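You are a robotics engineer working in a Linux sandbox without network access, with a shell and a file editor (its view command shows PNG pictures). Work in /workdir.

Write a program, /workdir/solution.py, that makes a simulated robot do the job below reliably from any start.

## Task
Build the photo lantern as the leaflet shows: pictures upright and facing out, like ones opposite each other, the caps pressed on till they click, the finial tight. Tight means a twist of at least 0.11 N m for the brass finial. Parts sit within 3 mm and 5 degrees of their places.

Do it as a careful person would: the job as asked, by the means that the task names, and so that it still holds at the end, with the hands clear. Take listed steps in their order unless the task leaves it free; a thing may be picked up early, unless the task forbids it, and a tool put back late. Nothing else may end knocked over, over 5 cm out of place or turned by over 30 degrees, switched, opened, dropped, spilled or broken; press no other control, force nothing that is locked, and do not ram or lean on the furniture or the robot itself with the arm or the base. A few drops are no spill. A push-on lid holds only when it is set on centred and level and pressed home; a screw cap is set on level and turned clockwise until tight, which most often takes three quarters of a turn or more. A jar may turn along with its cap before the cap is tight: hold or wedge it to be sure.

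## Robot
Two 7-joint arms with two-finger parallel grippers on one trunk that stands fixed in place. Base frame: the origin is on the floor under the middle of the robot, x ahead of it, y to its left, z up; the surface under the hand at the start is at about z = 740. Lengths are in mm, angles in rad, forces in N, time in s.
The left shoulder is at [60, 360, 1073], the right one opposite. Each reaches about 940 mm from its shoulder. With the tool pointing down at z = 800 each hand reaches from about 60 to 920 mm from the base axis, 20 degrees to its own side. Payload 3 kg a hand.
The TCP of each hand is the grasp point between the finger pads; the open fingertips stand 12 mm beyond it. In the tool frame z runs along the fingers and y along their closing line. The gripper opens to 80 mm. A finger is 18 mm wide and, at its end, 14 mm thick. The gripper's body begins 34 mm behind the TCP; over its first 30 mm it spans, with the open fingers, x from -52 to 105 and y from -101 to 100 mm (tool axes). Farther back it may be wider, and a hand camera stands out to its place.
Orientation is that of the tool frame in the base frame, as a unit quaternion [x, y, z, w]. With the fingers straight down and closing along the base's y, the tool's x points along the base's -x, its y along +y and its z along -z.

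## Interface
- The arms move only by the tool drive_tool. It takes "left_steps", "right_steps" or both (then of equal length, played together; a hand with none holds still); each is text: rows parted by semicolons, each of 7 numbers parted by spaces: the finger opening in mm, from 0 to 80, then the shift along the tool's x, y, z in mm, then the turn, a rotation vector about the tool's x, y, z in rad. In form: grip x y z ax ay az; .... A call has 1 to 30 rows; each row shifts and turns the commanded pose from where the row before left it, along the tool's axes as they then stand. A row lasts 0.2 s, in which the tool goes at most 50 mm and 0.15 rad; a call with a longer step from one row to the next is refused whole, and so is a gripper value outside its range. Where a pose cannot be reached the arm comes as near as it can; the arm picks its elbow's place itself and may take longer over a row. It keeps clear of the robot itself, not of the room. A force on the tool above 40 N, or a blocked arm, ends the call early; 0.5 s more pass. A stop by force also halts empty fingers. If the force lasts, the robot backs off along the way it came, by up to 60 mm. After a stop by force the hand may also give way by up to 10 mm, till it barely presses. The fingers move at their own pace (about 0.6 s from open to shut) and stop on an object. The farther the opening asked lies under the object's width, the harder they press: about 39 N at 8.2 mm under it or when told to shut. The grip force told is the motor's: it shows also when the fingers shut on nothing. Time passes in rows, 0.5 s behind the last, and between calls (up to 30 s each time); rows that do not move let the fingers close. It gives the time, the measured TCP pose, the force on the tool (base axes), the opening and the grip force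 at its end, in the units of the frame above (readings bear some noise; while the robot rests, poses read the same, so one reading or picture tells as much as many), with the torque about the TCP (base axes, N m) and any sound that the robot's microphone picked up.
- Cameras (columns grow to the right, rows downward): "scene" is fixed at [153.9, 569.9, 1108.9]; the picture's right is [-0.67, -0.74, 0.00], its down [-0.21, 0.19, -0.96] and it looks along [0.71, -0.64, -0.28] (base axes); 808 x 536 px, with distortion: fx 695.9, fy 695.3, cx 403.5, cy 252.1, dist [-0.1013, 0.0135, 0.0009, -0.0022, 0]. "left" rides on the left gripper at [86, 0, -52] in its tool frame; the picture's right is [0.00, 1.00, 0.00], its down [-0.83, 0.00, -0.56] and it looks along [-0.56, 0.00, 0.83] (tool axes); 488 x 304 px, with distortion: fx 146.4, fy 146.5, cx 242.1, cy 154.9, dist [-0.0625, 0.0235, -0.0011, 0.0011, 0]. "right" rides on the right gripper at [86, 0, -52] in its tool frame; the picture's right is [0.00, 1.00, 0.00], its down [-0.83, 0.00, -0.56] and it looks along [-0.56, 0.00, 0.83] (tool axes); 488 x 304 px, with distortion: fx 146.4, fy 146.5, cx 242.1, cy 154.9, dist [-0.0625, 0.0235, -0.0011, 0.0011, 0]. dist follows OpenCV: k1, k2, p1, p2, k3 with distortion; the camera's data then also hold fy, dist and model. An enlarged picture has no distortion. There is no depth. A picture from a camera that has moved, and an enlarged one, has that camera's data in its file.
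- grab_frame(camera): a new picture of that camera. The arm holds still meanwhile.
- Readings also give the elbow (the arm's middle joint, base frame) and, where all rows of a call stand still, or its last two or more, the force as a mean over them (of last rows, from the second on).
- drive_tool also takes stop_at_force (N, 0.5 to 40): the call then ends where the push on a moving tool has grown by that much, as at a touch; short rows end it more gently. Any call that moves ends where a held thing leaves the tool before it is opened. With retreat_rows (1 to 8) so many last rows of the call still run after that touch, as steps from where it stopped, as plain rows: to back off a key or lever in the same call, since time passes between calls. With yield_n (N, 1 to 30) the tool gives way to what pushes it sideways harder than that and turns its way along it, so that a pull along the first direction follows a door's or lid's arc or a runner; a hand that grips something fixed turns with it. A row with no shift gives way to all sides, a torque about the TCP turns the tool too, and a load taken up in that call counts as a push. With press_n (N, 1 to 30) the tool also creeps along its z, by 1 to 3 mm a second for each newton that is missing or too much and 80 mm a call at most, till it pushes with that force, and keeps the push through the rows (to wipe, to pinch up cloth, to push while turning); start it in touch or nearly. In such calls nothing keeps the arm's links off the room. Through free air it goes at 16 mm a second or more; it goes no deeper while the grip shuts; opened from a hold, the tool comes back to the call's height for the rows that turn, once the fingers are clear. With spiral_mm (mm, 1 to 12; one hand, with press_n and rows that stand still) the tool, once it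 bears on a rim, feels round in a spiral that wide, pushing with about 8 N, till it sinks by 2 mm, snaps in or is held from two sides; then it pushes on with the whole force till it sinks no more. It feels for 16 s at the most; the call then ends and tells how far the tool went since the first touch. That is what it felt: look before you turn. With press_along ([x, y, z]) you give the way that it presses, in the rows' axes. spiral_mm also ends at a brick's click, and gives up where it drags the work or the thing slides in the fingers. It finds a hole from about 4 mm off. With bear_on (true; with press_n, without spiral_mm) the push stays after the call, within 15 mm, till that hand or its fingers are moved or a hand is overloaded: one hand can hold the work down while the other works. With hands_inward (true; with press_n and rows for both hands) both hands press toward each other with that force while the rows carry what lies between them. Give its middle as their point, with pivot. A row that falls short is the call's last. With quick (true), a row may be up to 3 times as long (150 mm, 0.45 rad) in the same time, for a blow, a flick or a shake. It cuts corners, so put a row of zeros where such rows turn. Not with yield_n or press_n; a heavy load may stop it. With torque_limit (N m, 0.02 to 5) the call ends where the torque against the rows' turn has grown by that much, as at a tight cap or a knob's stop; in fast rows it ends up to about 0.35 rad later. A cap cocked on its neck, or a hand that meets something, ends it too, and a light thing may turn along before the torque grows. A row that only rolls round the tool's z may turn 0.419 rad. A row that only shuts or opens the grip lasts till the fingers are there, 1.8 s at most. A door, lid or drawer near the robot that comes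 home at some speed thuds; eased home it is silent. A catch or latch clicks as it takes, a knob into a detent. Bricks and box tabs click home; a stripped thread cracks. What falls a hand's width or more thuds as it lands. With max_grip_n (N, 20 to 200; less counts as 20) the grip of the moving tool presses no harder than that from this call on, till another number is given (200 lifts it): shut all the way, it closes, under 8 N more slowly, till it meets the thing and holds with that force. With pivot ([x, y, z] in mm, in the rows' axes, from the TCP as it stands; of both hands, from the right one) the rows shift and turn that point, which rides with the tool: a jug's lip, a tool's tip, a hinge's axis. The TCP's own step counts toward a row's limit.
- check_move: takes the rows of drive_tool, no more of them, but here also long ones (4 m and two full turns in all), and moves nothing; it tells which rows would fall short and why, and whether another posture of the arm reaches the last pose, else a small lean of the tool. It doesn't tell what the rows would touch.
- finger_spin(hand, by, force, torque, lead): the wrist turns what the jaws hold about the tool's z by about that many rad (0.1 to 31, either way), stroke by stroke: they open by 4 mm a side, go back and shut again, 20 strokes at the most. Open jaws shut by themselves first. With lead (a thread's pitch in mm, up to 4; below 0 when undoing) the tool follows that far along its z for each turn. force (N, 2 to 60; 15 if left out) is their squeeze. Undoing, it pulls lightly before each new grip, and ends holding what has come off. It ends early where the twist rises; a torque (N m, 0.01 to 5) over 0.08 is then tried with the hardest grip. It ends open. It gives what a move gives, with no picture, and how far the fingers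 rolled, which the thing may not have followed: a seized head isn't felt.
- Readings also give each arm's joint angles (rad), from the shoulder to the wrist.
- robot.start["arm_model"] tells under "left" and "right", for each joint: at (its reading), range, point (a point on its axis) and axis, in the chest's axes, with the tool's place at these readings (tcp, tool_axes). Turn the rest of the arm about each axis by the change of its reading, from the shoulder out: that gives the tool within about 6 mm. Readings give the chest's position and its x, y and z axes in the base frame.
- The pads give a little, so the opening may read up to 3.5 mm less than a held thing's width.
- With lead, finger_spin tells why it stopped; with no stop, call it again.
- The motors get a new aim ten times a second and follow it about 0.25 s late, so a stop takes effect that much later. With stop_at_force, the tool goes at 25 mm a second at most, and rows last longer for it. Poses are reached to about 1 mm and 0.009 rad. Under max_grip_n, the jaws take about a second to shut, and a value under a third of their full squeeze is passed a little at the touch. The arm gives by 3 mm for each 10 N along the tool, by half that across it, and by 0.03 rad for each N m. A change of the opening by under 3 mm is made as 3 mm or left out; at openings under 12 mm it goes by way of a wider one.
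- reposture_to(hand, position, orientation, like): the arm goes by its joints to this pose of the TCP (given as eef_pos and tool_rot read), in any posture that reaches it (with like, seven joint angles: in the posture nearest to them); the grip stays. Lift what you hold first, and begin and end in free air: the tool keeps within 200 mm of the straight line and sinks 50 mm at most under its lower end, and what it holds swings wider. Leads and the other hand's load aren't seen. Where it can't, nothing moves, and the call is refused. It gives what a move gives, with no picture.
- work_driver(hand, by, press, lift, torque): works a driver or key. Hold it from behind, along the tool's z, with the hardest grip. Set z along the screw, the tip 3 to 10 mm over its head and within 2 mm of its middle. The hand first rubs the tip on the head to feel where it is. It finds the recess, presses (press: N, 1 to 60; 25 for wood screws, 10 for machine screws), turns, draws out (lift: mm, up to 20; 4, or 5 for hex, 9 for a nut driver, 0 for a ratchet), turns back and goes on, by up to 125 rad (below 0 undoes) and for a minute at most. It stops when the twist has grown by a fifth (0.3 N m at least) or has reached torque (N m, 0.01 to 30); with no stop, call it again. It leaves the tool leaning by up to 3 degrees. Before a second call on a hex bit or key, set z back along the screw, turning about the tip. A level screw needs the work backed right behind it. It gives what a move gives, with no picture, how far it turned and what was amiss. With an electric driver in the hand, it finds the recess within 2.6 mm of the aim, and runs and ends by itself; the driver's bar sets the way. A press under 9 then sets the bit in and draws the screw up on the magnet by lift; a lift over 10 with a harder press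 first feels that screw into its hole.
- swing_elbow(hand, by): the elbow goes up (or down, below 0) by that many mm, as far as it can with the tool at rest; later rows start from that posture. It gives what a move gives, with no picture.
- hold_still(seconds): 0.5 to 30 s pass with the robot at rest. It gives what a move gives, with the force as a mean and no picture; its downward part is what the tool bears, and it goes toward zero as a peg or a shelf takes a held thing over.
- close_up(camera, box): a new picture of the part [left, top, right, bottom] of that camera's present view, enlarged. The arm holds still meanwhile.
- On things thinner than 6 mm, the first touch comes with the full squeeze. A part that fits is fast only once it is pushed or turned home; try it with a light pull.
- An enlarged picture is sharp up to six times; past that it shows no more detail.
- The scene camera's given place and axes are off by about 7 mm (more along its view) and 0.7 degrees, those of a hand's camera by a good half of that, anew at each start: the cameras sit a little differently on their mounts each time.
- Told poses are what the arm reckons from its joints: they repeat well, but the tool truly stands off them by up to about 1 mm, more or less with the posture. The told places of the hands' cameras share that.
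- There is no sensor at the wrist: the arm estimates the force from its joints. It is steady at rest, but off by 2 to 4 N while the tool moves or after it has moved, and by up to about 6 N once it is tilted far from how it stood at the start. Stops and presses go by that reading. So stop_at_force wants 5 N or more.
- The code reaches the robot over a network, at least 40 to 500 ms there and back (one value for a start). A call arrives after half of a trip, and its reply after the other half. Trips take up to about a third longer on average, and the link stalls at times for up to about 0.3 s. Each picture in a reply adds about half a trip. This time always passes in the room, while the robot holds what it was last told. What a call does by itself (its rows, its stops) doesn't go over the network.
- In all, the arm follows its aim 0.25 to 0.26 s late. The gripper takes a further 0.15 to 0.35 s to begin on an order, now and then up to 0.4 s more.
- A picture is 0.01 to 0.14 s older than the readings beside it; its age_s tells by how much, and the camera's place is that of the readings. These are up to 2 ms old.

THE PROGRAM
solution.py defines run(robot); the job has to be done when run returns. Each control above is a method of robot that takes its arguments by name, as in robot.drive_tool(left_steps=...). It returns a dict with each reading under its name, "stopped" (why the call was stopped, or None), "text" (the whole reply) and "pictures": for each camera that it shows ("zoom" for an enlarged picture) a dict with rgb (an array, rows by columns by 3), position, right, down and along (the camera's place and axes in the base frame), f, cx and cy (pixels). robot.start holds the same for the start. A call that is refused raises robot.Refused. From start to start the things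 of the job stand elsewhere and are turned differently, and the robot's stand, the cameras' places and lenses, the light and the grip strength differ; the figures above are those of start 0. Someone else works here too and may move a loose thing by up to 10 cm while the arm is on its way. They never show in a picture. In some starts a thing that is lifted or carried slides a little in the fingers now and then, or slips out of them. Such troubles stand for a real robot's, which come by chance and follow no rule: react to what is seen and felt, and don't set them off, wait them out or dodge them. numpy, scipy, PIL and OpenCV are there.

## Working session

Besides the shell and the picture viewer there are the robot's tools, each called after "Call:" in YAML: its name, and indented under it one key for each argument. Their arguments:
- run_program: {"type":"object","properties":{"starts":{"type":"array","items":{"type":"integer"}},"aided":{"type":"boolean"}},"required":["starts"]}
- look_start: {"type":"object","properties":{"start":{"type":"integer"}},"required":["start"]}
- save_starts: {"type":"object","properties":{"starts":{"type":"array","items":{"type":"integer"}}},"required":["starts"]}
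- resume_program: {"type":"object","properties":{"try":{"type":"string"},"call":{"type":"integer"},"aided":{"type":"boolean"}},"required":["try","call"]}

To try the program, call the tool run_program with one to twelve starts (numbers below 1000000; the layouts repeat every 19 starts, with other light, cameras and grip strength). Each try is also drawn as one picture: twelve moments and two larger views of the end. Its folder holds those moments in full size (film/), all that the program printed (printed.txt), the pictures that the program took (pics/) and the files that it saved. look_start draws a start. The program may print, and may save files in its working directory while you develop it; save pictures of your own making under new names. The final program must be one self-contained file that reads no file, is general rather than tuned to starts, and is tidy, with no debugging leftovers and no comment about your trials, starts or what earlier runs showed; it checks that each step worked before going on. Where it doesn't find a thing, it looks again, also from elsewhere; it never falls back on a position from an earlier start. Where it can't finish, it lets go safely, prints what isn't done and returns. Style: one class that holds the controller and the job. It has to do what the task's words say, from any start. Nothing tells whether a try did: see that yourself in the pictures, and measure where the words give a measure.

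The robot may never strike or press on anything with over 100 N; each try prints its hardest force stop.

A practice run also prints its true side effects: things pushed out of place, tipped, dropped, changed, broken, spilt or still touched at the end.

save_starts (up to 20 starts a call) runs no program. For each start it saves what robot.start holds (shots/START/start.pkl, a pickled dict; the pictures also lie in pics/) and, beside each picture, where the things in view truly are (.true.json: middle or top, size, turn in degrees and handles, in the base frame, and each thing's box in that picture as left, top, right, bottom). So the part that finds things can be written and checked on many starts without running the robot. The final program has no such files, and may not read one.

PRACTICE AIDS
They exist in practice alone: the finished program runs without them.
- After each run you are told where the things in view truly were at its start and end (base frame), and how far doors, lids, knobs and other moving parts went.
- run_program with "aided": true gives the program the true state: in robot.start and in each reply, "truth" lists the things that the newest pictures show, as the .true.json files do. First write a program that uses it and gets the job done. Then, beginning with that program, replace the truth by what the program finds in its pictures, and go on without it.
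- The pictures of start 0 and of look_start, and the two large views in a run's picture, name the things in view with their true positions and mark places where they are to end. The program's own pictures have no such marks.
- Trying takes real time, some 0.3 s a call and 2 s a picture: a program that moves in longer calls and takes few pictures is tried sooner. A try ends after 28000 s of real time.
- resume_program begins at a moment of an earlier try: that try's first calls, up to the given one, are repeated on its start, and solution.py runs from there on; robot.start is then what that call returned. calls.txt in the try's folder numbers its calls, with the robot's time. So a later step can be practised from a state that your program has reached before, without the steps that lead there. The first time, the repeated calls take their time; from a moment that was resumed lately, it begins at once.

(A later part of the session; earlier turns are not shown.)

```bash
cd /workdir/dev; sed -n 520,860p p5_job.py
```

```text
            self.things += [item("board", upright(*post.T[:3, 3], yaw_of(post.T))) for post in posts]
        if len(panes) == 4 or panes and not self.all_of("rack"):
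            middle = np.mean([pane.T[:3, 3] for pane in panes], axis=0)
            self.things = [thing for thing in self.things if thing.kind != "rack"]
            self.things.append(item("rack", upright(*middle, np.median([yaw_of(pane.T) for pane in panes]))))
        for rack in self.all_of("rack"):
            rack.T = self.trace(rack, views)

    def trace(self, rack, views):
        """Where the rack is: near its last place, or else within a hand's width of that; its last place if unseen."""
        T, support = self.locate(rack, views, 12)
        for x, y in itertools.product((0, -60, 60), repeat=2):
            if support > 0.5:
                break
            T = pose((x, y, 0)) @ rack.T
            for reach, turn in ((45, 0.25), (12, 0.12)):
                with supposing([rack], [T]):
                    T, support = self.locate(rack, views, reach, turn)
        return T if support > 0.5 else rack.T

    def examine(self, guess):
        """Look closely from several sides at where a thing is guessed to be, and note what lies there, if anything."""
        kind, at = guess.kind, middle_of(guess)
        hand = self.nearest_hand(at)
        self.park(self.other(hand))
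        hand.grip, views = 80.0, []
        sides, margin = ((50, -20, -90, -160), 40) if kind in PANES else ((50, -20, -90), 22)
        focus = (*at[:2], np.clip(at[2], self.table + 20, self.table + (140 if self.over_base(at) else 20)))
        for yaw in math.atan2(*(at - hand.shoulder)[1::-1]) + hand.side * np.array(sides) * DEG:
            self.travel(hand, self.drawn_in(hand, tool_pose(place(upright(*focus, yaw), (-30, 0, 140)), yaw)))
            views.append(self.snap(hand.name, focus, np.ptp(SKINS[kind], axis=0).max() / 2 + margin))
        thing = (self.make_out_pane if kind in PANES else self.make_out)(guess, views)
        if thing and not self.is_known(thing):
            self.things.append(thing)

    def is_known(self, thing):
        """Whether a find coincides with a part that is known already."""
        return any(KDTree(place(other.T, SKINS[other.kind] * (0.5, 0.5, 1))).query(middle_of(thing))[0] < 8
                   for other in self.all_of(*(PANES if thing.kind in PANES else [thing.kind])))

    def make_out_pane(self, guess, views):
        """Try the guess and the rack's slots; else it may lie any way: search for it by colour. None if none fits."""
        kind, at = guess.kind, middle_of(guess)
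        for view in views:
            free = unmasked(view, self.all_of("leaflet", "light", "tube", *PANES))
            maps = colours(view.rgb / self.greys[view.camera])
            view.maps = {name: cv2.GaussianBlur(share * free, (0, 0), 2) for name, share in maps.items()}
        slots = [rack.T @ slot for rack, slot in self.free_slots(guess) if math.dist((rack.T @ slot)[:2, 3], at[:2]) < 50]
        rough, best = search_pane(kind, views, at, self.table, 140 if self.over_base(at) else 70), (None, 0.55)
        for T in [guess.T, *slots[::2], rough, spun(kind, rough, (math.pi / 2, 0, 0))]:
            for reach in (10, 3) if best[1] < 0.75 else ():
                T, support = self.locate(item(kind, T), views, reach, 0.12, min(reach, 6), 0.1, 0.7, unseen=50)
                best = max(best, (T, support), key=lambda found: found[1])
        if best[0] is None:
            return None
        kind, T = tell_pane(item(kind, (self.handled or guess).T), best[0], views)
        return item(kind, self.on_table(kind, T) if place(T, MIDDLES[kind])[2] < self.table + 3 else T)

    def free_slots(self, thing):
        """The rack's slots that nothing else takes up or lies across, as (rack, slot)."""
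        others = [other for other in self.lying_about() if other is not thing and other.kind != "rack"]
        tree = KDTree(np.vstack([place(other.T, SKINS[other.kind]) for other in others]))
        return [(rack, slot) for rack in self.all_of("rack") for slot in SLOTS
                if tree.query(place(rack.T @ slot, SKINS["pane"]))[0].min() > 8]

    def make_out(self, guess, views):
        """Try the guess, the ways that a thing rests on the table or a holder, then propped up; None if none fits."""
        def fit(T, reach, rise):
            return self.locate(item(kind, T), views, reach, 0.2, rise, 0.1, 0.7, unseen=50)

        kind, at = guess.kind, middle_of(guess)
        best = max((None, 0.52), fit(fit(guess.T, 10, 2)[0], 3, 3), key=lambda found: found[1])
        levels = (0, 12)
        if self.over_base(at):
            levels = (max(DECK, place(guess.T, SKINS[kind])[:, 2].min() - self.table), DECK, 0)
        for floors, leans in ((levels, RESTS[kind][1]), (levels[:1], (12, 25, 45, 65, 78))):
            fits = [fit(upright(*at[:2], self.table + floor, yaw * DEG) @ resting(kind, lean), 16, 2)
                    for floor, lean in itertools.product(floors, leans) if best[1] < 0.68
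                    for yaw in range(0, 360 if lean % 180 else 90 if KIT[kind].folds <= 4 else 1, 22)]
            for rough in sorted(fits, key=lambda found: -found[1])[:4]:
                closer = fit(rough[0], 8, 8)
                best = max(best, fit(closer[0], 3, 3), closer, rough, key=lambda found: found[1])
        if best[0] is None:
            return None
        return item(kind, spun(kind, best[0], (math.pi * (kind in TWO_ENDED and best[0][2, 2] < 0), 0, 0)))

    def seek(self, kind):
        """Look closely at a kind's doubtful things, and search the bench and the lantern for its missing ones."""
        doubtful = [thing for thing in self.loose(kind) if thing.doubtful]
        self.things = [thing for thing in self.things if all(thing is not other for other in doubtful)]
        for thing in doubtful:
            self.examine(thing)
        tried, harmless = [], [*HOLDERS] + ["base"] * (RESTS[kind][0] not in ("brass", "wood"))
        for attempt, outlook in enumerate((0, 3, 1, 2)):
            if attempt == 2 and self.missing(kind):
                self.examine(item(kind, raised(self.base.T, max(KIT[kind].seats[0][2, 3], DECK + 22))))
            if not self.missing(kind):
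                return
            plans = self.survey(outlook, [thing for thing in self.things if thing.kind not in harmless])
            places = [(max(abs(T[1, 3]) - 420, 0) / 100 - score, T @ resting(kind, lean)) for lean in RESTS[kind][1]
                      for score, T in propose(plans, kind, 5, fallen_look(kind, lean))]
            for _, T in sorted(places, key=first):
                guess = item(kind, T)
                fresh = all(math.dist(middle_of(guess)[:2], at) > 16 for at in tried) and not self.behind_leaflet(T)
                if self.missing(kind) and fresh and len(tried) < 2 * attempt + 1 and not self.is_known(guess):
                    tried.append(middle_of(guess)[:2])
                    self.examine(guess)

    def all_of(self, *kinds):
        return [thing for thing in self.things if thing.kind in kinds]

    def loose(self, *kinds):
        return [thing for thing in self.lying_about() if thing.kind in kinds and thing.seat is None]

    def standing(self, kind):
        return [thing for thing in self.loose(kind) if not has_fallen(thing)]

    def built(self):
        return [thing for thing in self.things if thing.seat is not None]

    def missing(self, kind):
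        return max(KIT[kind].count - len(self.all_of(kind)), 0)

    # ------------------------------------------------------------ learning how the cameras sit

    def calibrate_on_fingers(self, hand):
        sightings = []
        for opening in (40, 80):
            self.set_grip(hand, opening)
            self.call("hold_still", seconds=0.5)
            for side in (1, -1):
                view = self.snap(hand.name, place(self.tool(hand), (0, side * (opening / 2 + 5), 0)), 26)
                sightings.append(sighting(view, finger_marks(view.opening), view.tool, [("mount", view.told, -1)]))
        for s in sightings:
            s.view.T = s.view.told
        best = (0.7, None)
        for depth in range(-20, 21, 5):
            values = {"mount": np.array([0.0, 0, depth, 0, 0, 0])}
            vote(sightings, values, "mount", {0: (14.4, 0.8), 1: (14.4, 0.8), 2: (3, 1)}, 22)
            refine(sightings, values, {"mount": MOUNT_SPREAD}, (2, 1.5, 1, 0.6))
            best = max(best, (self.judge(sightings, values), values["mount"]), key=first)
        if best[1] is None:
            raise Setback(f"the {hand.name} camera does not show the fingers")
        self.mounts[hand.name] = best[1]
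        return sightings

    def calibrate_on_base(self, hand, sightings):
        """Views of the base from four sides tell how the camera is turned on its mount."""
        self.park(self.other(hand))
        values, spreads = {"mount": self.mounts[hand.name].copy(), "base": np.zeros(6)}, {"mount": MOUNT_SPREAD}
        spreads["base"] = np.array([3, 3, 3, 0, 0, 0.02])
        sightings, base = list(sightings), self.base.T
        for n, (x, y, yaw, tilt) in enumerate([(-100, 0, 0, 28), (-70, -20, 50, 10), (-40, 30, 0, 0), (-30, 70, -85, 5)]):
            at = base[:3, 3] + (x, y * hand.side, 225)
            self.travel(hand, self.drawn_in(hand, tool_pose(at, yaw * hand.side * DEG, tilt * DEG)))
            views = [self.snap_thing(hand.name, self.base, 4), self.snap(hand.name, base[:3, 3] + 64 * UP, 45)]
            T, support = self.locate(self.base, views, 6, 0.04)
            if support < 0.75 or gap(T, base)[0] > (4 if n else 9):
                raise Setback("the base has moved")
            base = self.base.T = T if n == 0 else base
            values[n], spreads[n] = np.zeros(6), POSE_SPREAD
            for view in views:
                view.T = view.told
                moves = [("base", base, 1), (n, pose(view.tool[:3, 3]), -1), ("mount", view.told, -1)]
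                sightings.append(sighting(view, SHAPES["base"], base, moves, view.hands))
        refine(sightings, values, spreads, (3, 2, 1.5, 1, 0.8))
        self.judge(sightings[-2:], values)
        self.mounts[hand.name] = values["mount"]
        self.base.T = base @ pose(values["base"][:3], values["base"][3:])
        self.table = self.base.T[2, 3]

    def calibrate_scene(self):
        views = [self.snap_thing("scene", self.base, 30)]
        values = {"mount": np.zeros(6)}
        sightings = [self.sight(view, self.base, [("mount", view.told, -1)]) for view in views]
        vote(sightings, values, "mount", {0: (32, 0.8), 1: (32, 0.8)}, 45)
        refine(sightings, values, {"mount": SCENE_SPREAD}, (4, 3, 2, 1.5, 1, 0.7))
        self.mounts["scene"] = values["mount"]
        self.scene_helps = self.judge(sightings, values) > 0.55

    def get_ready(self):
        """Calibrate what cameras still need it, then find the kit."""
        fresh = [hand for hand in self.hands if not hand.calibrated]
        for hand in fresh:
            self.travel(hand, tool_pose((620, 190 * hand.side, self.table + 290), tilt=12 * DEG))
        fingers = {hand.name: self.calibrate_on_fingers(hand) for hand in fresh}
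        if fresh:
            self.find_leaflet(self.find_base())
        for hand in fresh[::-1]:
            self.calibrate_on_base(hand, fingers[hand.name])
            hand.calibrated = True
        self.take_stock()
        if not self.scene_helps and not self.built():
            self.park(self.hands[0])
            self.calibrate_scene()

    # ------------------------------------------------------------ choosing a hand and a grip

    @staticmethod
    def nearness(T, opening, things):
        """How near the hand comes to these things on its way straight down to T."""
        back = inv(T)
        points = [place(back @ thing.T, SKINS[thing.kind]) for thing in things
                  if np.linalg.norm(thing.T[:3, 3] - T[:3, 3]) < (700 if thing.kind == "leaflet" else 330)]
        points = np.vstack(points + [np.zeros((0, 3))])
        x, y, z = points.T
        near = (np.abs(x - 28) < 100 + 130 * abs(T[2, 0])) & (np.abs(y) < 122) & (z < 32)
        return box_distance(hand_boxes(opening), points[near], -T[2, :3])

    def wrist_room(self, hand, T, things):
        """How near the wrist comes to these things, the table and the wall on the right."""
        balls = self.wrist(hand, T)
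        room = min(balls[:, 2].min() - self.table, balls[:, 1].min() - WALL + 10)
        for thing in things if balls[:, 2].min() < self.table + 260 else ():
            room = min(room, cdist(balls, place(thing.T, SKINS[thing.kind][::3])).min() - 12)
        return room - WRIST_RADIUS

    def clearance(self, hand, T, opening, things):
        """How near hand and wrist come to these things, the table, the wall and what lies at the bench's left end."""
        x, y, z = place(T, hand_corners(opening)).T
        left_end = np.maximum(max(WORK_Y[1], T[1, 3] + 30) - y, z - self.table - 90)
        room = min(z.min() - self.table + 2, y.min() - WORK_Y[0], left_end.min(), self.wrist_room(hand, T, things))
        return min(room, self.nearness(T, opening, things)) if room > 0 else room

    def strain(self, hand, T, rise):
        """How awkward a tool pose is for the arm, with the way straight up from it; infinite out of reach."""
        stretch = max(self.stretch(hand, raised(T, h)) for h in (0, rise))
        twist = abs(self.twist(hand, T)[1]) / DEG
        if stretch > FULL_STRETCH or twist > 152 or T[2, 2] > -0.45:
            return math.inf
        bend = self.bend(hand, T) / DEG
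        cost = (max(stretch - 685, 0) / 14) ** 2 + (max(twist - 90, 0) / 45) ** 2 + (max(bend - 12, 0) / 8) ** 2
        return cost + (stretch + twist) / 400 if bend < 30 else math.inf

    def easiest_of(self, hand, ways, opening, things, rise):
        """The least awkward of some (cost, tool pose) that keeps clear of things, as (effort, tool pose)."""
        best = (math.inf, None)
        for cost, tool in sorted(((cost + self.strain(hand, tool, rise), tool) for cost, tool in ways),
                                 key=first):
            if cost >= best[0]:
                break
            room = self.clearance(hand, tool, opening, things)
            cost += max(9 - room, 0) ** 2 / 16 if room > 1 else math.inf
            cost += 8 * sum((np.abs(tool - T) < (0.13, 0.13, 0.13, 8)).all() for T in self.failed)
            if cost < best[0]:
                best = (cost, tool)
        return best

    def easiest(self, hand, thing, T, grip, rise, leans=(0,)):
        """The least awkward of the like ways to put the tool to a thing at T."""
        kit = KIT[thing.kind]
        things = [other for other in self.things
                  if other is not thing and not (thing is self.base and other.seat is not None)]
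        ways = [(abs(lean) * 0.6, T @ pose(turn=(0, 0, 2 * math.pi * k / kit.folds)) @ grip @ pose(turn=(lean * DEG, 0, 0)))
                for lean, k in itertools.product(leans, range(kit.folds))]
        return self.easiest_of(hand, ways, kit.width + kit.spare, things, rise)

    def plan(self, things, goals, spots=None):
        """For each goal and thing, the best free hand and grip to take the thing and put it there."""
        kit = KIT[things[0].kind]
        spots = spots or kit.spots
        leans = range(-18, 19) if things[0].kind in PANES else (0,)
        plans = [[Record(cost=math.inf) for _ in things] for _ in goals]
        for tilt in sorted(range(-kit.tilt, kit.tilt + 1, 5), key=abs):
            for hand, yaw, spot in itertools.product(self.hands, kit.yaws, spots):
                cost = (tilt / 20) ** 2 + (0.5 if spot != spots[0] else 0)
                grip = raised(tool_pose(spot, yaw * DEG, tilt * DEG), kit.height + finger_depth(tilt) - FINGER_TIP)
                taking = functools.cache(lambda i: self.easiest(hand, things[i], things[i].T, grip, 30, leans))
                for goal, row in zip(goals, plans):
                    if hand.load or cost + 3 >= max(plan.cost for plan in row):
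                        continue
                    effort, put = self.easiest(hand, things[0], goal, grip, kit.entry + 10)
                    for i, thing in enumerate(things):
                        if cost + effort + 1.5 < row[i].cost and cost + effort + taking(i)[0] < row[i].cost:
                            row[i] = make_plan(cost + effort + taking(i)[0], hand, thing, taking(i)[1], put, grip)
        return plans

    def handle(self, thing, goal, spots=None):
        plan = self.plan([thing], [goal], spots)[0][0]
        if plan.cost == math.inf:
            raise Setback(f"no grip reaches the {thing.kind}")
        return plan

    def free_seats(self, kind):
        """The sets of seats that the loose things of a kind may still go to."""
        built = self.built()
        if kind not in PANES:
            return [[seat for seat in KIT[kind].seats
                     if not any(thing.kind == kind and gap(thing.seat, seat)[0] < 1 for thing in built)]]
        sets = []
        for pair in (SIDES[0::2], SIDES[1::2]):
            there = {i: thing.kind for thing in built if thing.kind in PANES
                     for i, seat in enumerate(pair) if gap(thing.seat, seat)[0] < 1}
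            if set(there.values()) <= {kind} and len(there) == sum(thing.kind == kind for thing in built):
                sets.append([seat for i, seat in enumerate(pair) if i not in there])
        return sets

    def share_out(self, kind, seats):
        """Plans that pair the loose things of a kind with these seats: as many as can be, at the least effort."""
        loose = self.standing(kind)
        if not loose:
            raise Setback(f"no standing {kind} is to be seen")
        plans = self.plan(loose, [self.base.T @ seat for seat in seats])
        for seat, row in zip(seats, plans):
            for plan in row:
                plan.host, plan.seat, plan.cost = self.base, seat, min(plan.cost, OUT_OF_REACH)
        return [plans[i][k] for i, k in zip(*linear_sum_assignment([[plan.cost for plan in row] for row in plans]))]

    def allot(self, kind):
        """The least effort to build in what is loose of a kind, with the plans for that."""
        options = []
        for n, seats in enumerate(self.free_seats(kind)):
            plans = self.share_out(kind, seats)
            later = []
            if kind == "dog" and len(seats) == 2 and self.standing("hills"):
                later = self.share_out("hills", SIDES[1 - n::2])
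            options.append((sum(plan.cost for plan in plans + later) + 6 * n, plans + later))
        return min(options, key=first)

    def choose(self, kind):
        """The plan for the next standing thing of a kind, if there is one: the far seats come first."""
        if not self.standing(kind):
            return None
        effort, plans = self.allot(kind)
        if max(plan.cost for plan in plans) > AWKWARD and self.draw_in(kind, effort):
            effort, plans = self.allot(kind)
        plans = [plan for plan in plans if plan.cost < OUT_OF_REACH and plan.thing.kind == kind]
        return max(plans, key=lambda plan: (self.base.T @ plan.seat)[0, 3], default=None)

    # ------------------------------------------------------------ taking a part

    def follow(self, plan, views, reach):
        """Look at the thing that is to be taken; gives the tool pose that takes it."""
        thing, before = plan.thing, plan.thing.T @ plan.take
        views.append(self.snap_thing(plan.hand.name, thing, reach + 4))
        T, support = self.locate(thing, views, reach, 0.015 * reach, slack=0.7, blind=None)
        if support is None:
            return before
        if support < 0.6:
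            T, support = max((T, support), self.locate(thing, views, 2, 0.03, slack=0.7), key=lambda fit: fit[1])
        if support < 0.5:
```

```bash
cd /workdir/dev; sed -n 860,1270p p5_job.py
```

```text
        if support < 0.5:
            thing.doubtful = True
            raise Setback(f"the {thing.kind} is not where it was")
        if thing.kind in PANES and not plan.edgewise:
            top = place(T, (0, 0, KIT[thing.kind].height))
            T = upright(*top[:2], T[2, 3], yaw_of(T))
        self.shift_thing(thing, T)
        return T @ plan.take

    def reach_for(self, plan):
        """Put the open fingers round a thing, looking at it on the way."""
        hand, thing = plan.hand, plan.thing
        self.park(self.other(hand))
        self.handled, hand.grip = thing, plan.opening
        goal, views = thing.T @ plan.take, []
        if thing.kind in PANES and not plan.edgewise:
            self.travel(hand, pose(-80 * thing.T[:3, 0]) @ goal)
            goal = self.follow(plan, views, 8)
        self.travel(hand, goal)
        goal = self.follow(plan, views, 4 if views else 8)
        over = place(thing.T, SKINS[thing.kind])[:, 2].max() - goal[2, 3] + 22
        stopped = self.go(hand, [raised(goal, max(over, 12))], 30, stop_at_force=15)
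        if not stopped:
            goal = self.follow(plan, views, 4)
            stopped = self.straddle(plan, goal) if plan.edgewise else self.go(hand, [goal], 12, stop_at_force=9)
        if stopped or gap(self.tool(hand), goal)[0] > 4 and not plan.edgewise:
            raise Setback(f"the hand does not get down to the {thing.kind}")

    def straddle(self, plan, goal):
        """A pane is nearly as wide as the open fingers: one goes down and nudges it along while the other follows.

        Tells whether they were stopped short.
        """
        hand, T, across = plan.hand, plan.thing.T, goal[:3, 1]
        for nudge in self.free_shifts([plan.thing], 5, math.atan2(across[1], across[0]) / DEG + np.array([0, 180])):
            across = -np.sign(nudge @ across) * across
        normal = -np.sign(T[:3, 0] @ goal[:3, 2]) * T[:3, 0]
        hinge = goal[:3, 3] + 40 * across - normal * (normal @ (goal - T)[:3, 3])
        stages = ((3, -6, 0.06), (3, 1.7, 0.06), (-1.2, 1.7, 0.06), (-3.2, 1.7, 0), (-3.6, 6, 0))
        path = [pose(hinge + aside * across - depth * normal, roll * np.cross(normal, across)) @ pose(-hinge) @ goal
                for aside, depth, roll in stages]
        for leg, step, force in ((path[:1], 12, 9), (path[1:4], 1.0, 13), (path[4:], 1.2, 7)):
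            if self.go(hand, leg, step, stop_at_force=force):
                break
        depth = normal @ (goal - self.tool(hand))[:3, 3]
        plan.hold = pose(depth * normal @ goal[:3, :3]) @ inv(plan.grip)
        return depth < 0.6 or gap(self.tool(hand), goal)[1] > 0.035

    def grasp(self, plan):
        """Close the fingers on a thing; a grip that fails is shunned in later plans."""
        self.failed.append(plan.thing.T @ plan.take)
        self.reach_for(plan)
        self.set_grip(plan.hand, 0, GENTLE if plan.edgewise else KIT[plan.thing.kind].squeeze)
        if not self.grips(plan):
            plan.thing.doubtful = True
            raise Setback(f"the fingers missed the {plan.thing.kind}")
        self.failed.pop()

    def take(self, plan):
        hand = plan.hand
        self.grasp(plan)
        hand.load, hand.hold, hand.plan = plan.thing, plan.hold, plan
        if self.go(hand, [raised(hand.aim, 20)], 5):
            raise Setback(f"the {plan.thing.kind} does not come up")

    def let_go(self, plan):
        hand = plan.hand
        hand.load = None
        self.set_grip(hand, KIT[plan.thing.kind].width + 10 if plan.host is self.base else plan.opening)
        self.go(hand, [raised(hand.aim, 30)], 15)

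    # ------------------------------------------------------------ drawing near what is out of reach

    def footprint(self, things):
        points = np.vstack([place(thing.T, SKINS[thing.kind]) for thing in things])
        return points[points[:, 2] < max(self.table + 30, points[:, 2].min() + 5)]

    def free_moves(self, movers, moves, ignored=()):
        """Of some (shift, turn), those that keep things on the table and no nearer than 6 mm or now to others."""
        own, pivot = self.footprint(movers), (*middle_of(movers[0])[:2], 0)
        bottom = min(place(mover.T, SKINS[mover.kind])[:, 2].min() for mover in movers)
        paths = [(move, np.array([place(slid(pivot, *move, s), own)[:, :2] for s in np.linspace(0, 1, 11)]))
                 for move in moves if np.percentile(own[:, 0], 20) + move[0][0] > TABLE_EDGE + 10 or move[0][0] > -1]
        for other in self.lying_about() + self.underlays:
            if all(other is not thing for thing in (*movers, *ignored)):
                points = self.footprint([other])
                for some in (points, points[points[:, 2] > bottom + 4]):
                    tree = KDTree(some[:, :2])
                    touches = [np.isfinite(tree.query(path, distance_upper_bound=6)[0]).sum(axis=1) for _, path in paths]
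                    paths = [path for path, touch in zip(paths, touches) if touch.max() <= 1.15 * touch[0]]
        return [move for move, _ in paths]

    def free_shifts(self, movers, distance, headings, ignored=()):
        moves = [(distance * np.array([math.cos(a * DEG), math.sin(a * DEG), 0]), 0) for a in headings]
        return [shift for shift, _ in self.free_moves(movers, moves, ignored)]

    def lantern(self):
        """The base and what is built on it, beginning with what it is best pulled by."""
        return sorted([self.base] + self.built(), key=lambda thing: (*HANDLES, thing.kind).index(thing.kind))

    def drag(self, movers, shift):
        """Pull things along the bench by the first of them that a hand can take; the base by its foremost rod."""
        rod = [(*max(CORNERS, key=lambda at: self.base.T[:3, :2] @ at @ shift), 0)]
        plans = (self.plan([thing], [thing.T], rod if thing is self.base else None)[0][0] for thing in movers
                 if thing.kind in HANDLES and (thing.fast or thing.seat is None))
        plan = next((plan for plan in plans if plan.cost < math.inf), None)
        if not plan:
            raise Setback("no grip reaches what is to be pulled")
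        self.grasp(plan)
        self.go(plan.hand, [pose(shift + 3 * unit(shift)) @ plan.hand.aim], 4, stop_at_force=25)
        self.let_go(plan)
        for mover in movers:
            mover.T = pose(shift) @ mover.T
        self.take_stock()

    def draw_in(self, kind, effort):
        """Pull a kind's holder or else the base a little nearer, if that eases the reach; tells whether it did."""
        groups = {}
        shoulder = self.nearest_hand(middle_of(self.standing(kind)[0])).shoulder
        for holder, kinds in HOLDERS.items():
            if kind in kinds and holder not in self.drawn:
                held = [thing for kind in kinds for thing in self.standing(kind)]
                hardest = max(held, key=lambda thing: math.dist(thing.T[:3, 3], shoulder))
                groups[holder] = sorted(held, key=lambda thing: gap(thing.T, hardest.T)[0] or math.inf)
                groups[holder] += self.all_of(holder)
        if effort > OUT_OF_REACH - 1:
            groups["base"] = self.lantern()
        best = (effort - 4, None, None)
        for distance in (22, 40, 70, 105):
            for name, movers in groups.items():
                if distance <= 40 or name == "base" and best[0] > OUT_OF_REACH - 9:
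                    for shift in self.free_shifts(movers, distance, range(120, 241, 30)):
                        with supposing(movers, [pose(shift) @ mover.T for mover in movers]):
                            cost = self.allot(kind)[0] + 0.1 * distance + 3 * (name == "base")
                        best = min(best, (cost, name, shift), key=first)
        _, name, shift = best
        if name:
            self.drag(groups[name], shift)
            self.drawn.add(name)
        return bool(name)

    # ------------------------------------------------------------ setting up what has fallen over

    def room_round(self, spots, thing):
        """How much room a thing would have round it at these places; low neighbours matter less."""
        room = np.full(len(spots), 120.0)
        for other in self.things + self.underlays:
            if other is not thing:
                points = place(other.T, SKINS[other.kind])
                away = KDTree(points[:, :2]).query(spots)[0]
                spare = np.maximum(away - np.linalg.norm(np.ptp(SKINS[thing.kind], axis=0)) / 2, 0)
                room = np.minimum(room, away + 2 * spare * (points[:, 2].max() < self.table + 40))
        return room

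    def free_spots(self, hand, thing):
        """Four places on the table, handy for this arm, with most room round them."""
        spots = np.array([(x, y * hand.side) for x in range(620, 741, 20) for y in range(-140, 361, 20)], float)
        room = self.room_round(spots, thing)
        merit = room - 0.08 * np.linalg.norm(spots - (660, 220 * hand.side), axis=1)
        merit[room < max(45, np.linalg.norm(np.ptp(SKINS[thing.kind], axis=0)) / 2)] = -np.inf
        best = []
        while len(best) < 4 and merit.max() > -np.inf:
            best.append(spots[merit.argmax()])
            merit[np.linalg.norm(spots - best[-1], axis=1) < 60] = -np.inf
        return best

    @staticmethod
    def over_floor(at, floor, yaw, tilt):
        """The tool at a place, or as much over it as the fingers need; yaw and tilt in degrees."""
        return tool_pose((*at[:2], max(at[2], floor + finger_depth(tilt) + 1.5)), yaw * DEG, tilt * DEG)

    def ways_to_set_up(self, thing):
        """Ways to take a fallen thing and to tilt the tool afterwards, as (cost, tool pose, opening, later tilts).

        Taken across its axis, it is turned toward upright: so far that it drops on its foot, or else onto its side.
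        """
        kit, points, tilts = KIT[thing.kind], SKINS[thing.kind], range(-60, 61, 5)
        ends = [thing.T] + [thing.T @ pose(2 * MIDDLES[thing.kind], (math.pi, 0, 0))] * (thing.kind in TWO_ENDED)
        for T, skew, tilt in itertools.product(ends, range(0, 360, 15), tilts):
            lean, yaw = lean_of(T) / DEG, heading_of(T) / DEG + skew
            if has_fallen(thing) and (skew % 180 == 0 or lean > 170):
                left = {last: abs(lean + (last - tilt) * (1 if skew == 180 else -1)) for last in tilts}
                later = {last: left[last] / 4 if left[last] <= kit.topple else 25 + abs(left[last] - 90) / 2
                         for last in tilts}
                take = self.over_floor(place(T, (0, 0, kit.waist)), self.floor_under(thing), yaw, tilt)
                for narrow in (0, 7):
                    opening = min(80.0, np.ptp(points[:, 1]) + kit.spare - narrow)
                    yield (tilt / 40) ** 2 + narrow / 2, take, opening, later

    def ways_to_move(self, thing):
        """The like of ways_to_set_up for a thing that is hemmed in or far off: taken askew or short, and only moved."""
        kit, points, floor = KIT[thing.kind], place(thing.T, SKINS[thing.kind]), self.floor_under(thing)
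        slender = thing.kind == "post" and has_fallen(thing)
        skews = [skew for skew in range(0, 360, 15) if abs(wrap(skew, 180)) <= kit.skew or not has_fallen(thing)]
        for along, lean in itertools.product((0, 19, -19, 38, -38), (0, 15, -15)) if slender else [(0, 0)]:
            at = place(thing.T, (0, 0, SKINS[thing.kind][:, 2].mean() + along))
            for skew, tilt in itertools.product(skews, range(-60, 61, 10)):
                take = self.over_floor(at, floor + abs(lean) / 2.5, heading_of(thing.T) / DEG + skew, tilt)
                take = take @ pose(turn=(lean * DEG, 0, 0))
                x, y, z = place(inv(take), points).T
                y, z = y[np.abs(x) < 10], z[np.abs(x) < 10]
                for short, spare in ((0, 12), (0, 6), (5, 6), (10, 6)) if len(y) else ():
                    reached = y[z + short < FINGER_TIP - 2]
                    if np.ptp(y) + spare <= 80 and len(reached) and np.ptp(reached) > (0.8 if lean else 0.97) * np.ptp(y):
                        cost = (tilt / 40) ** 2 + 44 + abs(wrap(skew, 90)) / 5 + short - spare / 3 + abs(along) / 10
                        yield (cost + abs(lean) / 2, take @ pose((0, (y.min() + y.max()) / 2, -short)),
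                               np.ptp(y) + spare, {tilt: 0})

    def floor_under(self, thing):
        """How low the fingers may reach beside a thing."""
        bottom = place(thing.T, SKINS[thing.kind])[:, 2].min()
        return max(bottom + (bottom > self.table + 6), self.table)

    def plan_setting_up(self, thing):
        """The best plan to take a thing to a free spot; if it is to lie there, then so that it can be stood up next."""
        @functools.cache
        def next_effort(x, y, heading):
            ways = [(0, self.over_floor((x, y, 0), self.table, heading + skew, tilt)) for skew, tilt in ((180, 30), (0, -55))]
            return min(self.easiest_of(hand, ways, KIT[thing.kind].width + 20, others, 30)[0] for hand in self.hands)

        @functools.cache
        def putting(side, height, tilt, opening, heading):
            puts = [(n + (tilt / 40) ** 2 + (0 if heading is None else next_effort(*spot, (yaw + heading) % 360)),
                     self.over_floor((*spot, self.table + height), self.table, yaw, tilt))
                    for n, spot in enumerate(spots[side]) for yaw in range(0, 360, 30)]
            return self.easiest_of(self.hands[side < 0], puts, opening, others, 30)

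        others = [other for other in self.things if other is not thing]
        spots = {hand.side: self.free_spots(hand, thing) for hand in self.hands}
        best = Record(cost=math.inf)
        ways = sorted([*self.ways_to_set_up(thing), *self.ways_to_move(thing)], key=first)
        for (cost, take, opening, later), hand in itertools.product(ways, self.hands):
            if cost + 3 >= best.cost:
                break
            cost = self.easiest_of(hand, [(cost, take)], opening, self.things, 30)[0]
            grip = inv(thing.T) @ take
            for tilt in sorted(later, key=later.get):
                if cost + later[tilt] + 1.5 < best.cost:
                    held = tool_pose((0, 0, 0), 0, tilt * DEG) @ inv(grip)
                    stands = lean_of(held) <= KIT[thing.kind].topple * DEG
                    effort, put = putting(hand.side, round(-place(held, SKINS[thing.kind])[:, 2].min()), tilt, opening,
                                          None if stands else 15 * round(heading_of(held) / DEG / 15))
                    if cost + later[tilt] + effort < best.cost:
                        best = make_plan(cost + later[tilt] + effort, hand, thing, take, put, grip)
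                        best.origin, best.opening, best.widths = put @ best.hold, opening, (5, opening - 2)
        return best

    def plan_for_pane(self, thing):
        """The best plan to take a fallen pane by its side edges and stand it in the rack.

        Where no grip allows that, it is laid on a free spot so that the next grip will.
        """
        others = [other for other in self.things if other is not thing]
        best, slots = Record(cost=math.inf), self.free_slots(thing)

        def edge_grip(face, end, height, tilt):
            on_face = pose((1.2 * face, 0, height), (0, face * math.pi / 2, 0)) @ upright(0, 0, 0, (face * end > 0) * math.pi)
            return on_face @ tool_pose((0, 0, finger_depth(tilt)), 0, tilt * DEG)

        @functools.cache
        def lying(face):
            """Handy poses on the table with this face up, and the effort to take it from there."""
            flat = spun(thing.kind, pose(-MIDDLES[thing.kind]), (0, -face * math.pi / 2, 0))
            poses = [upright(*spot, self.table + 1.2, yaw * DEG) @ flat
                     for spot in self.free_spots(self.hands[0], thing) for yaw in range(0, 360, 15)]
            again = [self.easiest_of(self.hands[0], [(30, T @ edge_grip(face, 1, 76, -50))], 84, others, 30)[0] for T in poses]
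            return [(cost, T) for cost, T in zip(again, poses) if cost < math.inf]

        shapes = itertools.product(self.hands, (1, -1), (1, -1), (76, 60, 43, 26, 10), range(-50, 26, 5))
        for hand, face, end, height, tilt in shapes:
            grip = edge_grip(face, end, height, tilt)
            cost = (tilt / 40) ** 2 + abs(height - 43) / 40
            cost, take = self.easiest_of(hand, [(cost, thing.T @ grip)], 84, others, 30)
            goals = [(max(tilt + 45, 0), rack.T @ slot, rack, slot) for rack, slot in slots if height > 43]
            if cost + 30 < best.cost:
                goals += [(extra, T, None, None) for extra, T in lying(face)]
            for extra, T, host, seat in goals:
                if cost + extra + 1.5 < best.cost:
                    effort, put = self.easiest_of(hand, [(cost + extra, T @ grip)], 80, others, 30)
                    if effort < best.cost:
                        best = make_plan(effort, hand, thing, take, put, grip)
                        best.host, best.seat, best.entry, best.origin = host, seat, GROOVE, thing.T if host else T
                        best.edgewise, best.opening, best.widths = True, 80.0, (74, 79.4)
        return best

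    def plan_move(self, thing):
        return self.plan_for_pane(thing) if thing.kind in PANES else self.plan_setting_up(thing)

    @staticmethod
    def tips_at(at, yaw, tilt):
        """The tool with the lowest edge of its fingertips at a place; yaw and tilt in degrees."""
        return tool_pose(at, yaw * DEG, tilt * DEG) @ pose((-9 * np.sign(tilt), 0, -FINGER_TIP))

    def ways_to_push(self, thing):
        """Ways to push a thing along with the shut fingertips, to most room first: (effort, hand, tool, shift)."""
        @functools.cache
        def starts(x, y):
            """The tool poses just behind the thing for a push along (x, y), as (effort, hand, tool pose)."""
            band = points[np.abs((points - middle) @ (y, -x, 0)) < 10]
            rear = band[np.argmin(band @ (x, y, 0))]
            behind = middle[:2] + ((rear - middle) @ (x, y, 0) - 20) * np.array([x, y])
            floors = [self.table] + [rear[2] - 4, rear[2] - 1] * int(rear[2] > self.table + 12)
            ways = []
            for floor, yaw, tilt, hand in itertools.product(floors, range(0, 360, 15), range(-50, 51, 10), self.hands):
                tool = self.tips_at((*behind, floor), yaw, tilt)
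                cost = (floor - self.table) / 3 + (tilt / 40) ** 2
                ways.append((self.easiest_of(hand, [(cost, tool)], 0, self.things, 30)[0], hand, tool))
            return sorted((way for way in ways if way[0] < math.inf), key=first)

        others = [other for other in self.things if other is not thing]
        points, middle = place(thing.T, SKINS[thing.kind]), middle_of(thing)
        rolls = KIT[thing.kind].folds > 4 and has_fallen(thing)
        headings = (heading_of(thing.T) if has_fallen(thing) else yaw_of(thing.T)) / DEG + np.arange(0, 360, 22.5)
        shifts = [shift for distance in (20, 35, 55, 85, 120) for shift in self.free_shifts([thing], distance, headings)
                  if not rolls or abs(np.cross(shift, thing.T[:3, 2])[2]) < 22]
        ends = middle[:2] + np.reshape(shifts, (-1, 3))[:, :2]
        merits = self.room_round(ends, thing) - np.maximum(np.abs(ends - (660, 0)) - (0, 300), 0).sum(axis=1)
        for shift in (shifts[k] for k in np.argsort(-merits)):
            for effort, hand, tool in starts(*unit(shift)[:2].round(3)):
                path = [pose(s * (shift + 8 * unit(shift))) @ tool for s in (0.25, 0.5, 0.75, 1)]
                if all(self.easiest_of(hand, [(0, T)], 0, others, 30)[0] < math.inf for T in path):
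                    yield effort, hand, tool, shift
                    break

    def touch_down(self, thing, hand, tool, beyond):
        """Lower the shut fingertips to a pose and so far beyond it; tells whether they touched."""
        self.park(self.other(hand))
        self.handled, hand.grip = thing, 0.0
        self.failed.append(tool)
        self.travel(hand, tool)
        self.go(hand, [raised(tool, 25)], 30, stop_at_force=9)
        return self.go(hand, [raised(tool, -beyond)], 2, stop_at_force=7)

    def push(self, thing, hand, tool, shift):
        start = raised(hand.aim, 0.7) if self.touch_down(thing, hand, tool, 5) else tool
        lead = self.nearness(start, 0, [thing]) + 3
        thing.T, thing.doubtful = self.settled(thing, pose(shift)), True
        self.go(hand, [start])
        self.go(hand, [pose(shift + lead * unit(shift)) @ start], 4, stop_at_force=15)
        self.go(hand, [pose(-3 * unit(shift)) @ hand.aim, raised(hand.aim, 30)], 10)
        self.take_stock()

    def pressing_points(self, thing):
        """Places on top of a lying thing where a push downward does not tip it."""
        points = place(thing.T, SKINS[thing.kind])
        others = self.footprint([other for other in self.lying_about() if other is not thing])
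        borne = points[(points[:, 2] < self.table + 2.5) | (KDTree(others).query(points)[0] < 5), :2]
        if len(borne) < 3 or thing.kind not in ("post", *PANES) or np.ptp(points[:, 2]) > 40:
            return []
        hull, across = cv2.convexHull(borne.astype(np.float32)), (-27, 0, 27) if thing.kind in PANES else (0,)
        spots = place(thing.T, [MIDDLES[thing.kind] + (0, y, z) for y in across for z in (-34, -17, 0, 17, 34)])
        return [spot + UP * np.ptp(SKINS[thing.kind][:, 0]) / 2 for spot in spots
                if cv2.pointPolygonTest(hull, spot[:2].tolist(), True) > 1]

    def ways_to_slide(self, thing):
        """Ways to press on a lying thing with the shut fingertips and take it along: (effort, hand, tool, move)."""
        others, middle, holds = [other for other in self.things if other is not thing], middle_of(thing), []
        for spot, yaw, tilt in itertools.product(self.pressing_points(thing), range(0, 360, 15), range(-50, 51, 10)):
            tool = raised(self.tips_at(spot, yaw, tilt), 2.5)
            for hand in self.hands:
                cost = (tilt / 40) ** 2 + math.dist(spot, middle) / 20
                holds.append((self.easiest_of(hand, [(cost, tool)], 0, self.things, 20)[0], hand, tool))
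        holds = sorted((hold for hold in holds if hold[0] < math.inf), key=first)
        holds = holds[::1 + len(holds) // 40]
        moves = [(distance * np.array([math.cos(a * DEG), math.sin(a * DEG), 0]), turn * DEG)
                 for distance in (20, 40, 70, 110) for a in range(0, 360, 20) for turn in (0, 15, -15, 35, -35, 60, -60)
                 if abs(turn) <= distance]
        moves = self.free_moves([thing], moves) if holds else []
        for move in sorted(moves, key=lambda move: self.remoteness(middle + move[0]) + 10 * abs(move[1])):
            for effort, hand, tool in holds:
                path = [slid(middle, *move, s) @ tool for s in (1, 0.5, 0.75, 0.25)]
                if all(self.easiest_of(hand, [(0, T)], 0, others, 20)[0] < math.inf for T in path):
                    yield effort, hand, tool, slid(middle, *move)
                    break

    def slide(self, thing, hand, tool, move):
        self.touch_down(thing, hand, tool, 8)
        thing.T, thing.doubtful = self.settled(thing, move), True
        self.press(hand, 8, [STILL] * 4)
        self.press(hand, 8, self.rows_to(hand, [move @ hand.aim], 2.5))
        self.go(hand, [raised(hand.aim, 30)], 10)
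        self.take_stock()

    def remoteness(self, at):
        return math.dist(at[:2], self.nearest_hand(at).shoulder[:2])

    def settled(self, thing, move):
        """How a thing would lie after a move: on the bare table, once it is off what props it."""
        T = move @ thing.T
        others = self.footprint([other for other in self.lying_about() if other is not thing])
        if KDTree(others[:, :2]).query(place(T, SKINS[thing.kind])[:, :2])[0].min() < 2:
            return T
        return self.on_table(thing.kind, T)

    def on_table(self, kind, T):
        """The pose, let down on the table; a pane lies flat there."""
        if kind in PANES:
            normal = math.copysign(1, T[2, 0]) * T[:3, 0]
            T = spun(kind, T, unit(np.cross(normal, UP)) @ T[:3, :3] * math.acos(min(normal[2], 1)))
        return raised(T, self.table - place(T, SKINS[kind])[:, 2].min())

    def ways_to_clear(self, other):
        """Plans that take a standing thing elsewhere, each with its goal: a pane to another slot, others to a free spot."""
        if other.kind in PANES:
            goals = [(rack.T @ slot, rack, slot) for rack, slot in self.free_slots(other)
                     if gap(rack.T @ slot, other.T)[0] > 50 and gap(rack.T @ slot, other.T)[1] < 1]
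        else:
            spots = self.free_spots(self.nearest_hand(middle_of(other)), other)[:2]
            goals = [(upright(*spot, self.table, yaw_of(other.T)), None, None) for spot in spots]
        for (T, host, seat), (plan,) in zip(goals, self.plan([other], [T for T, _, _ in goals])):
            if plan.cost < math.inf:
```

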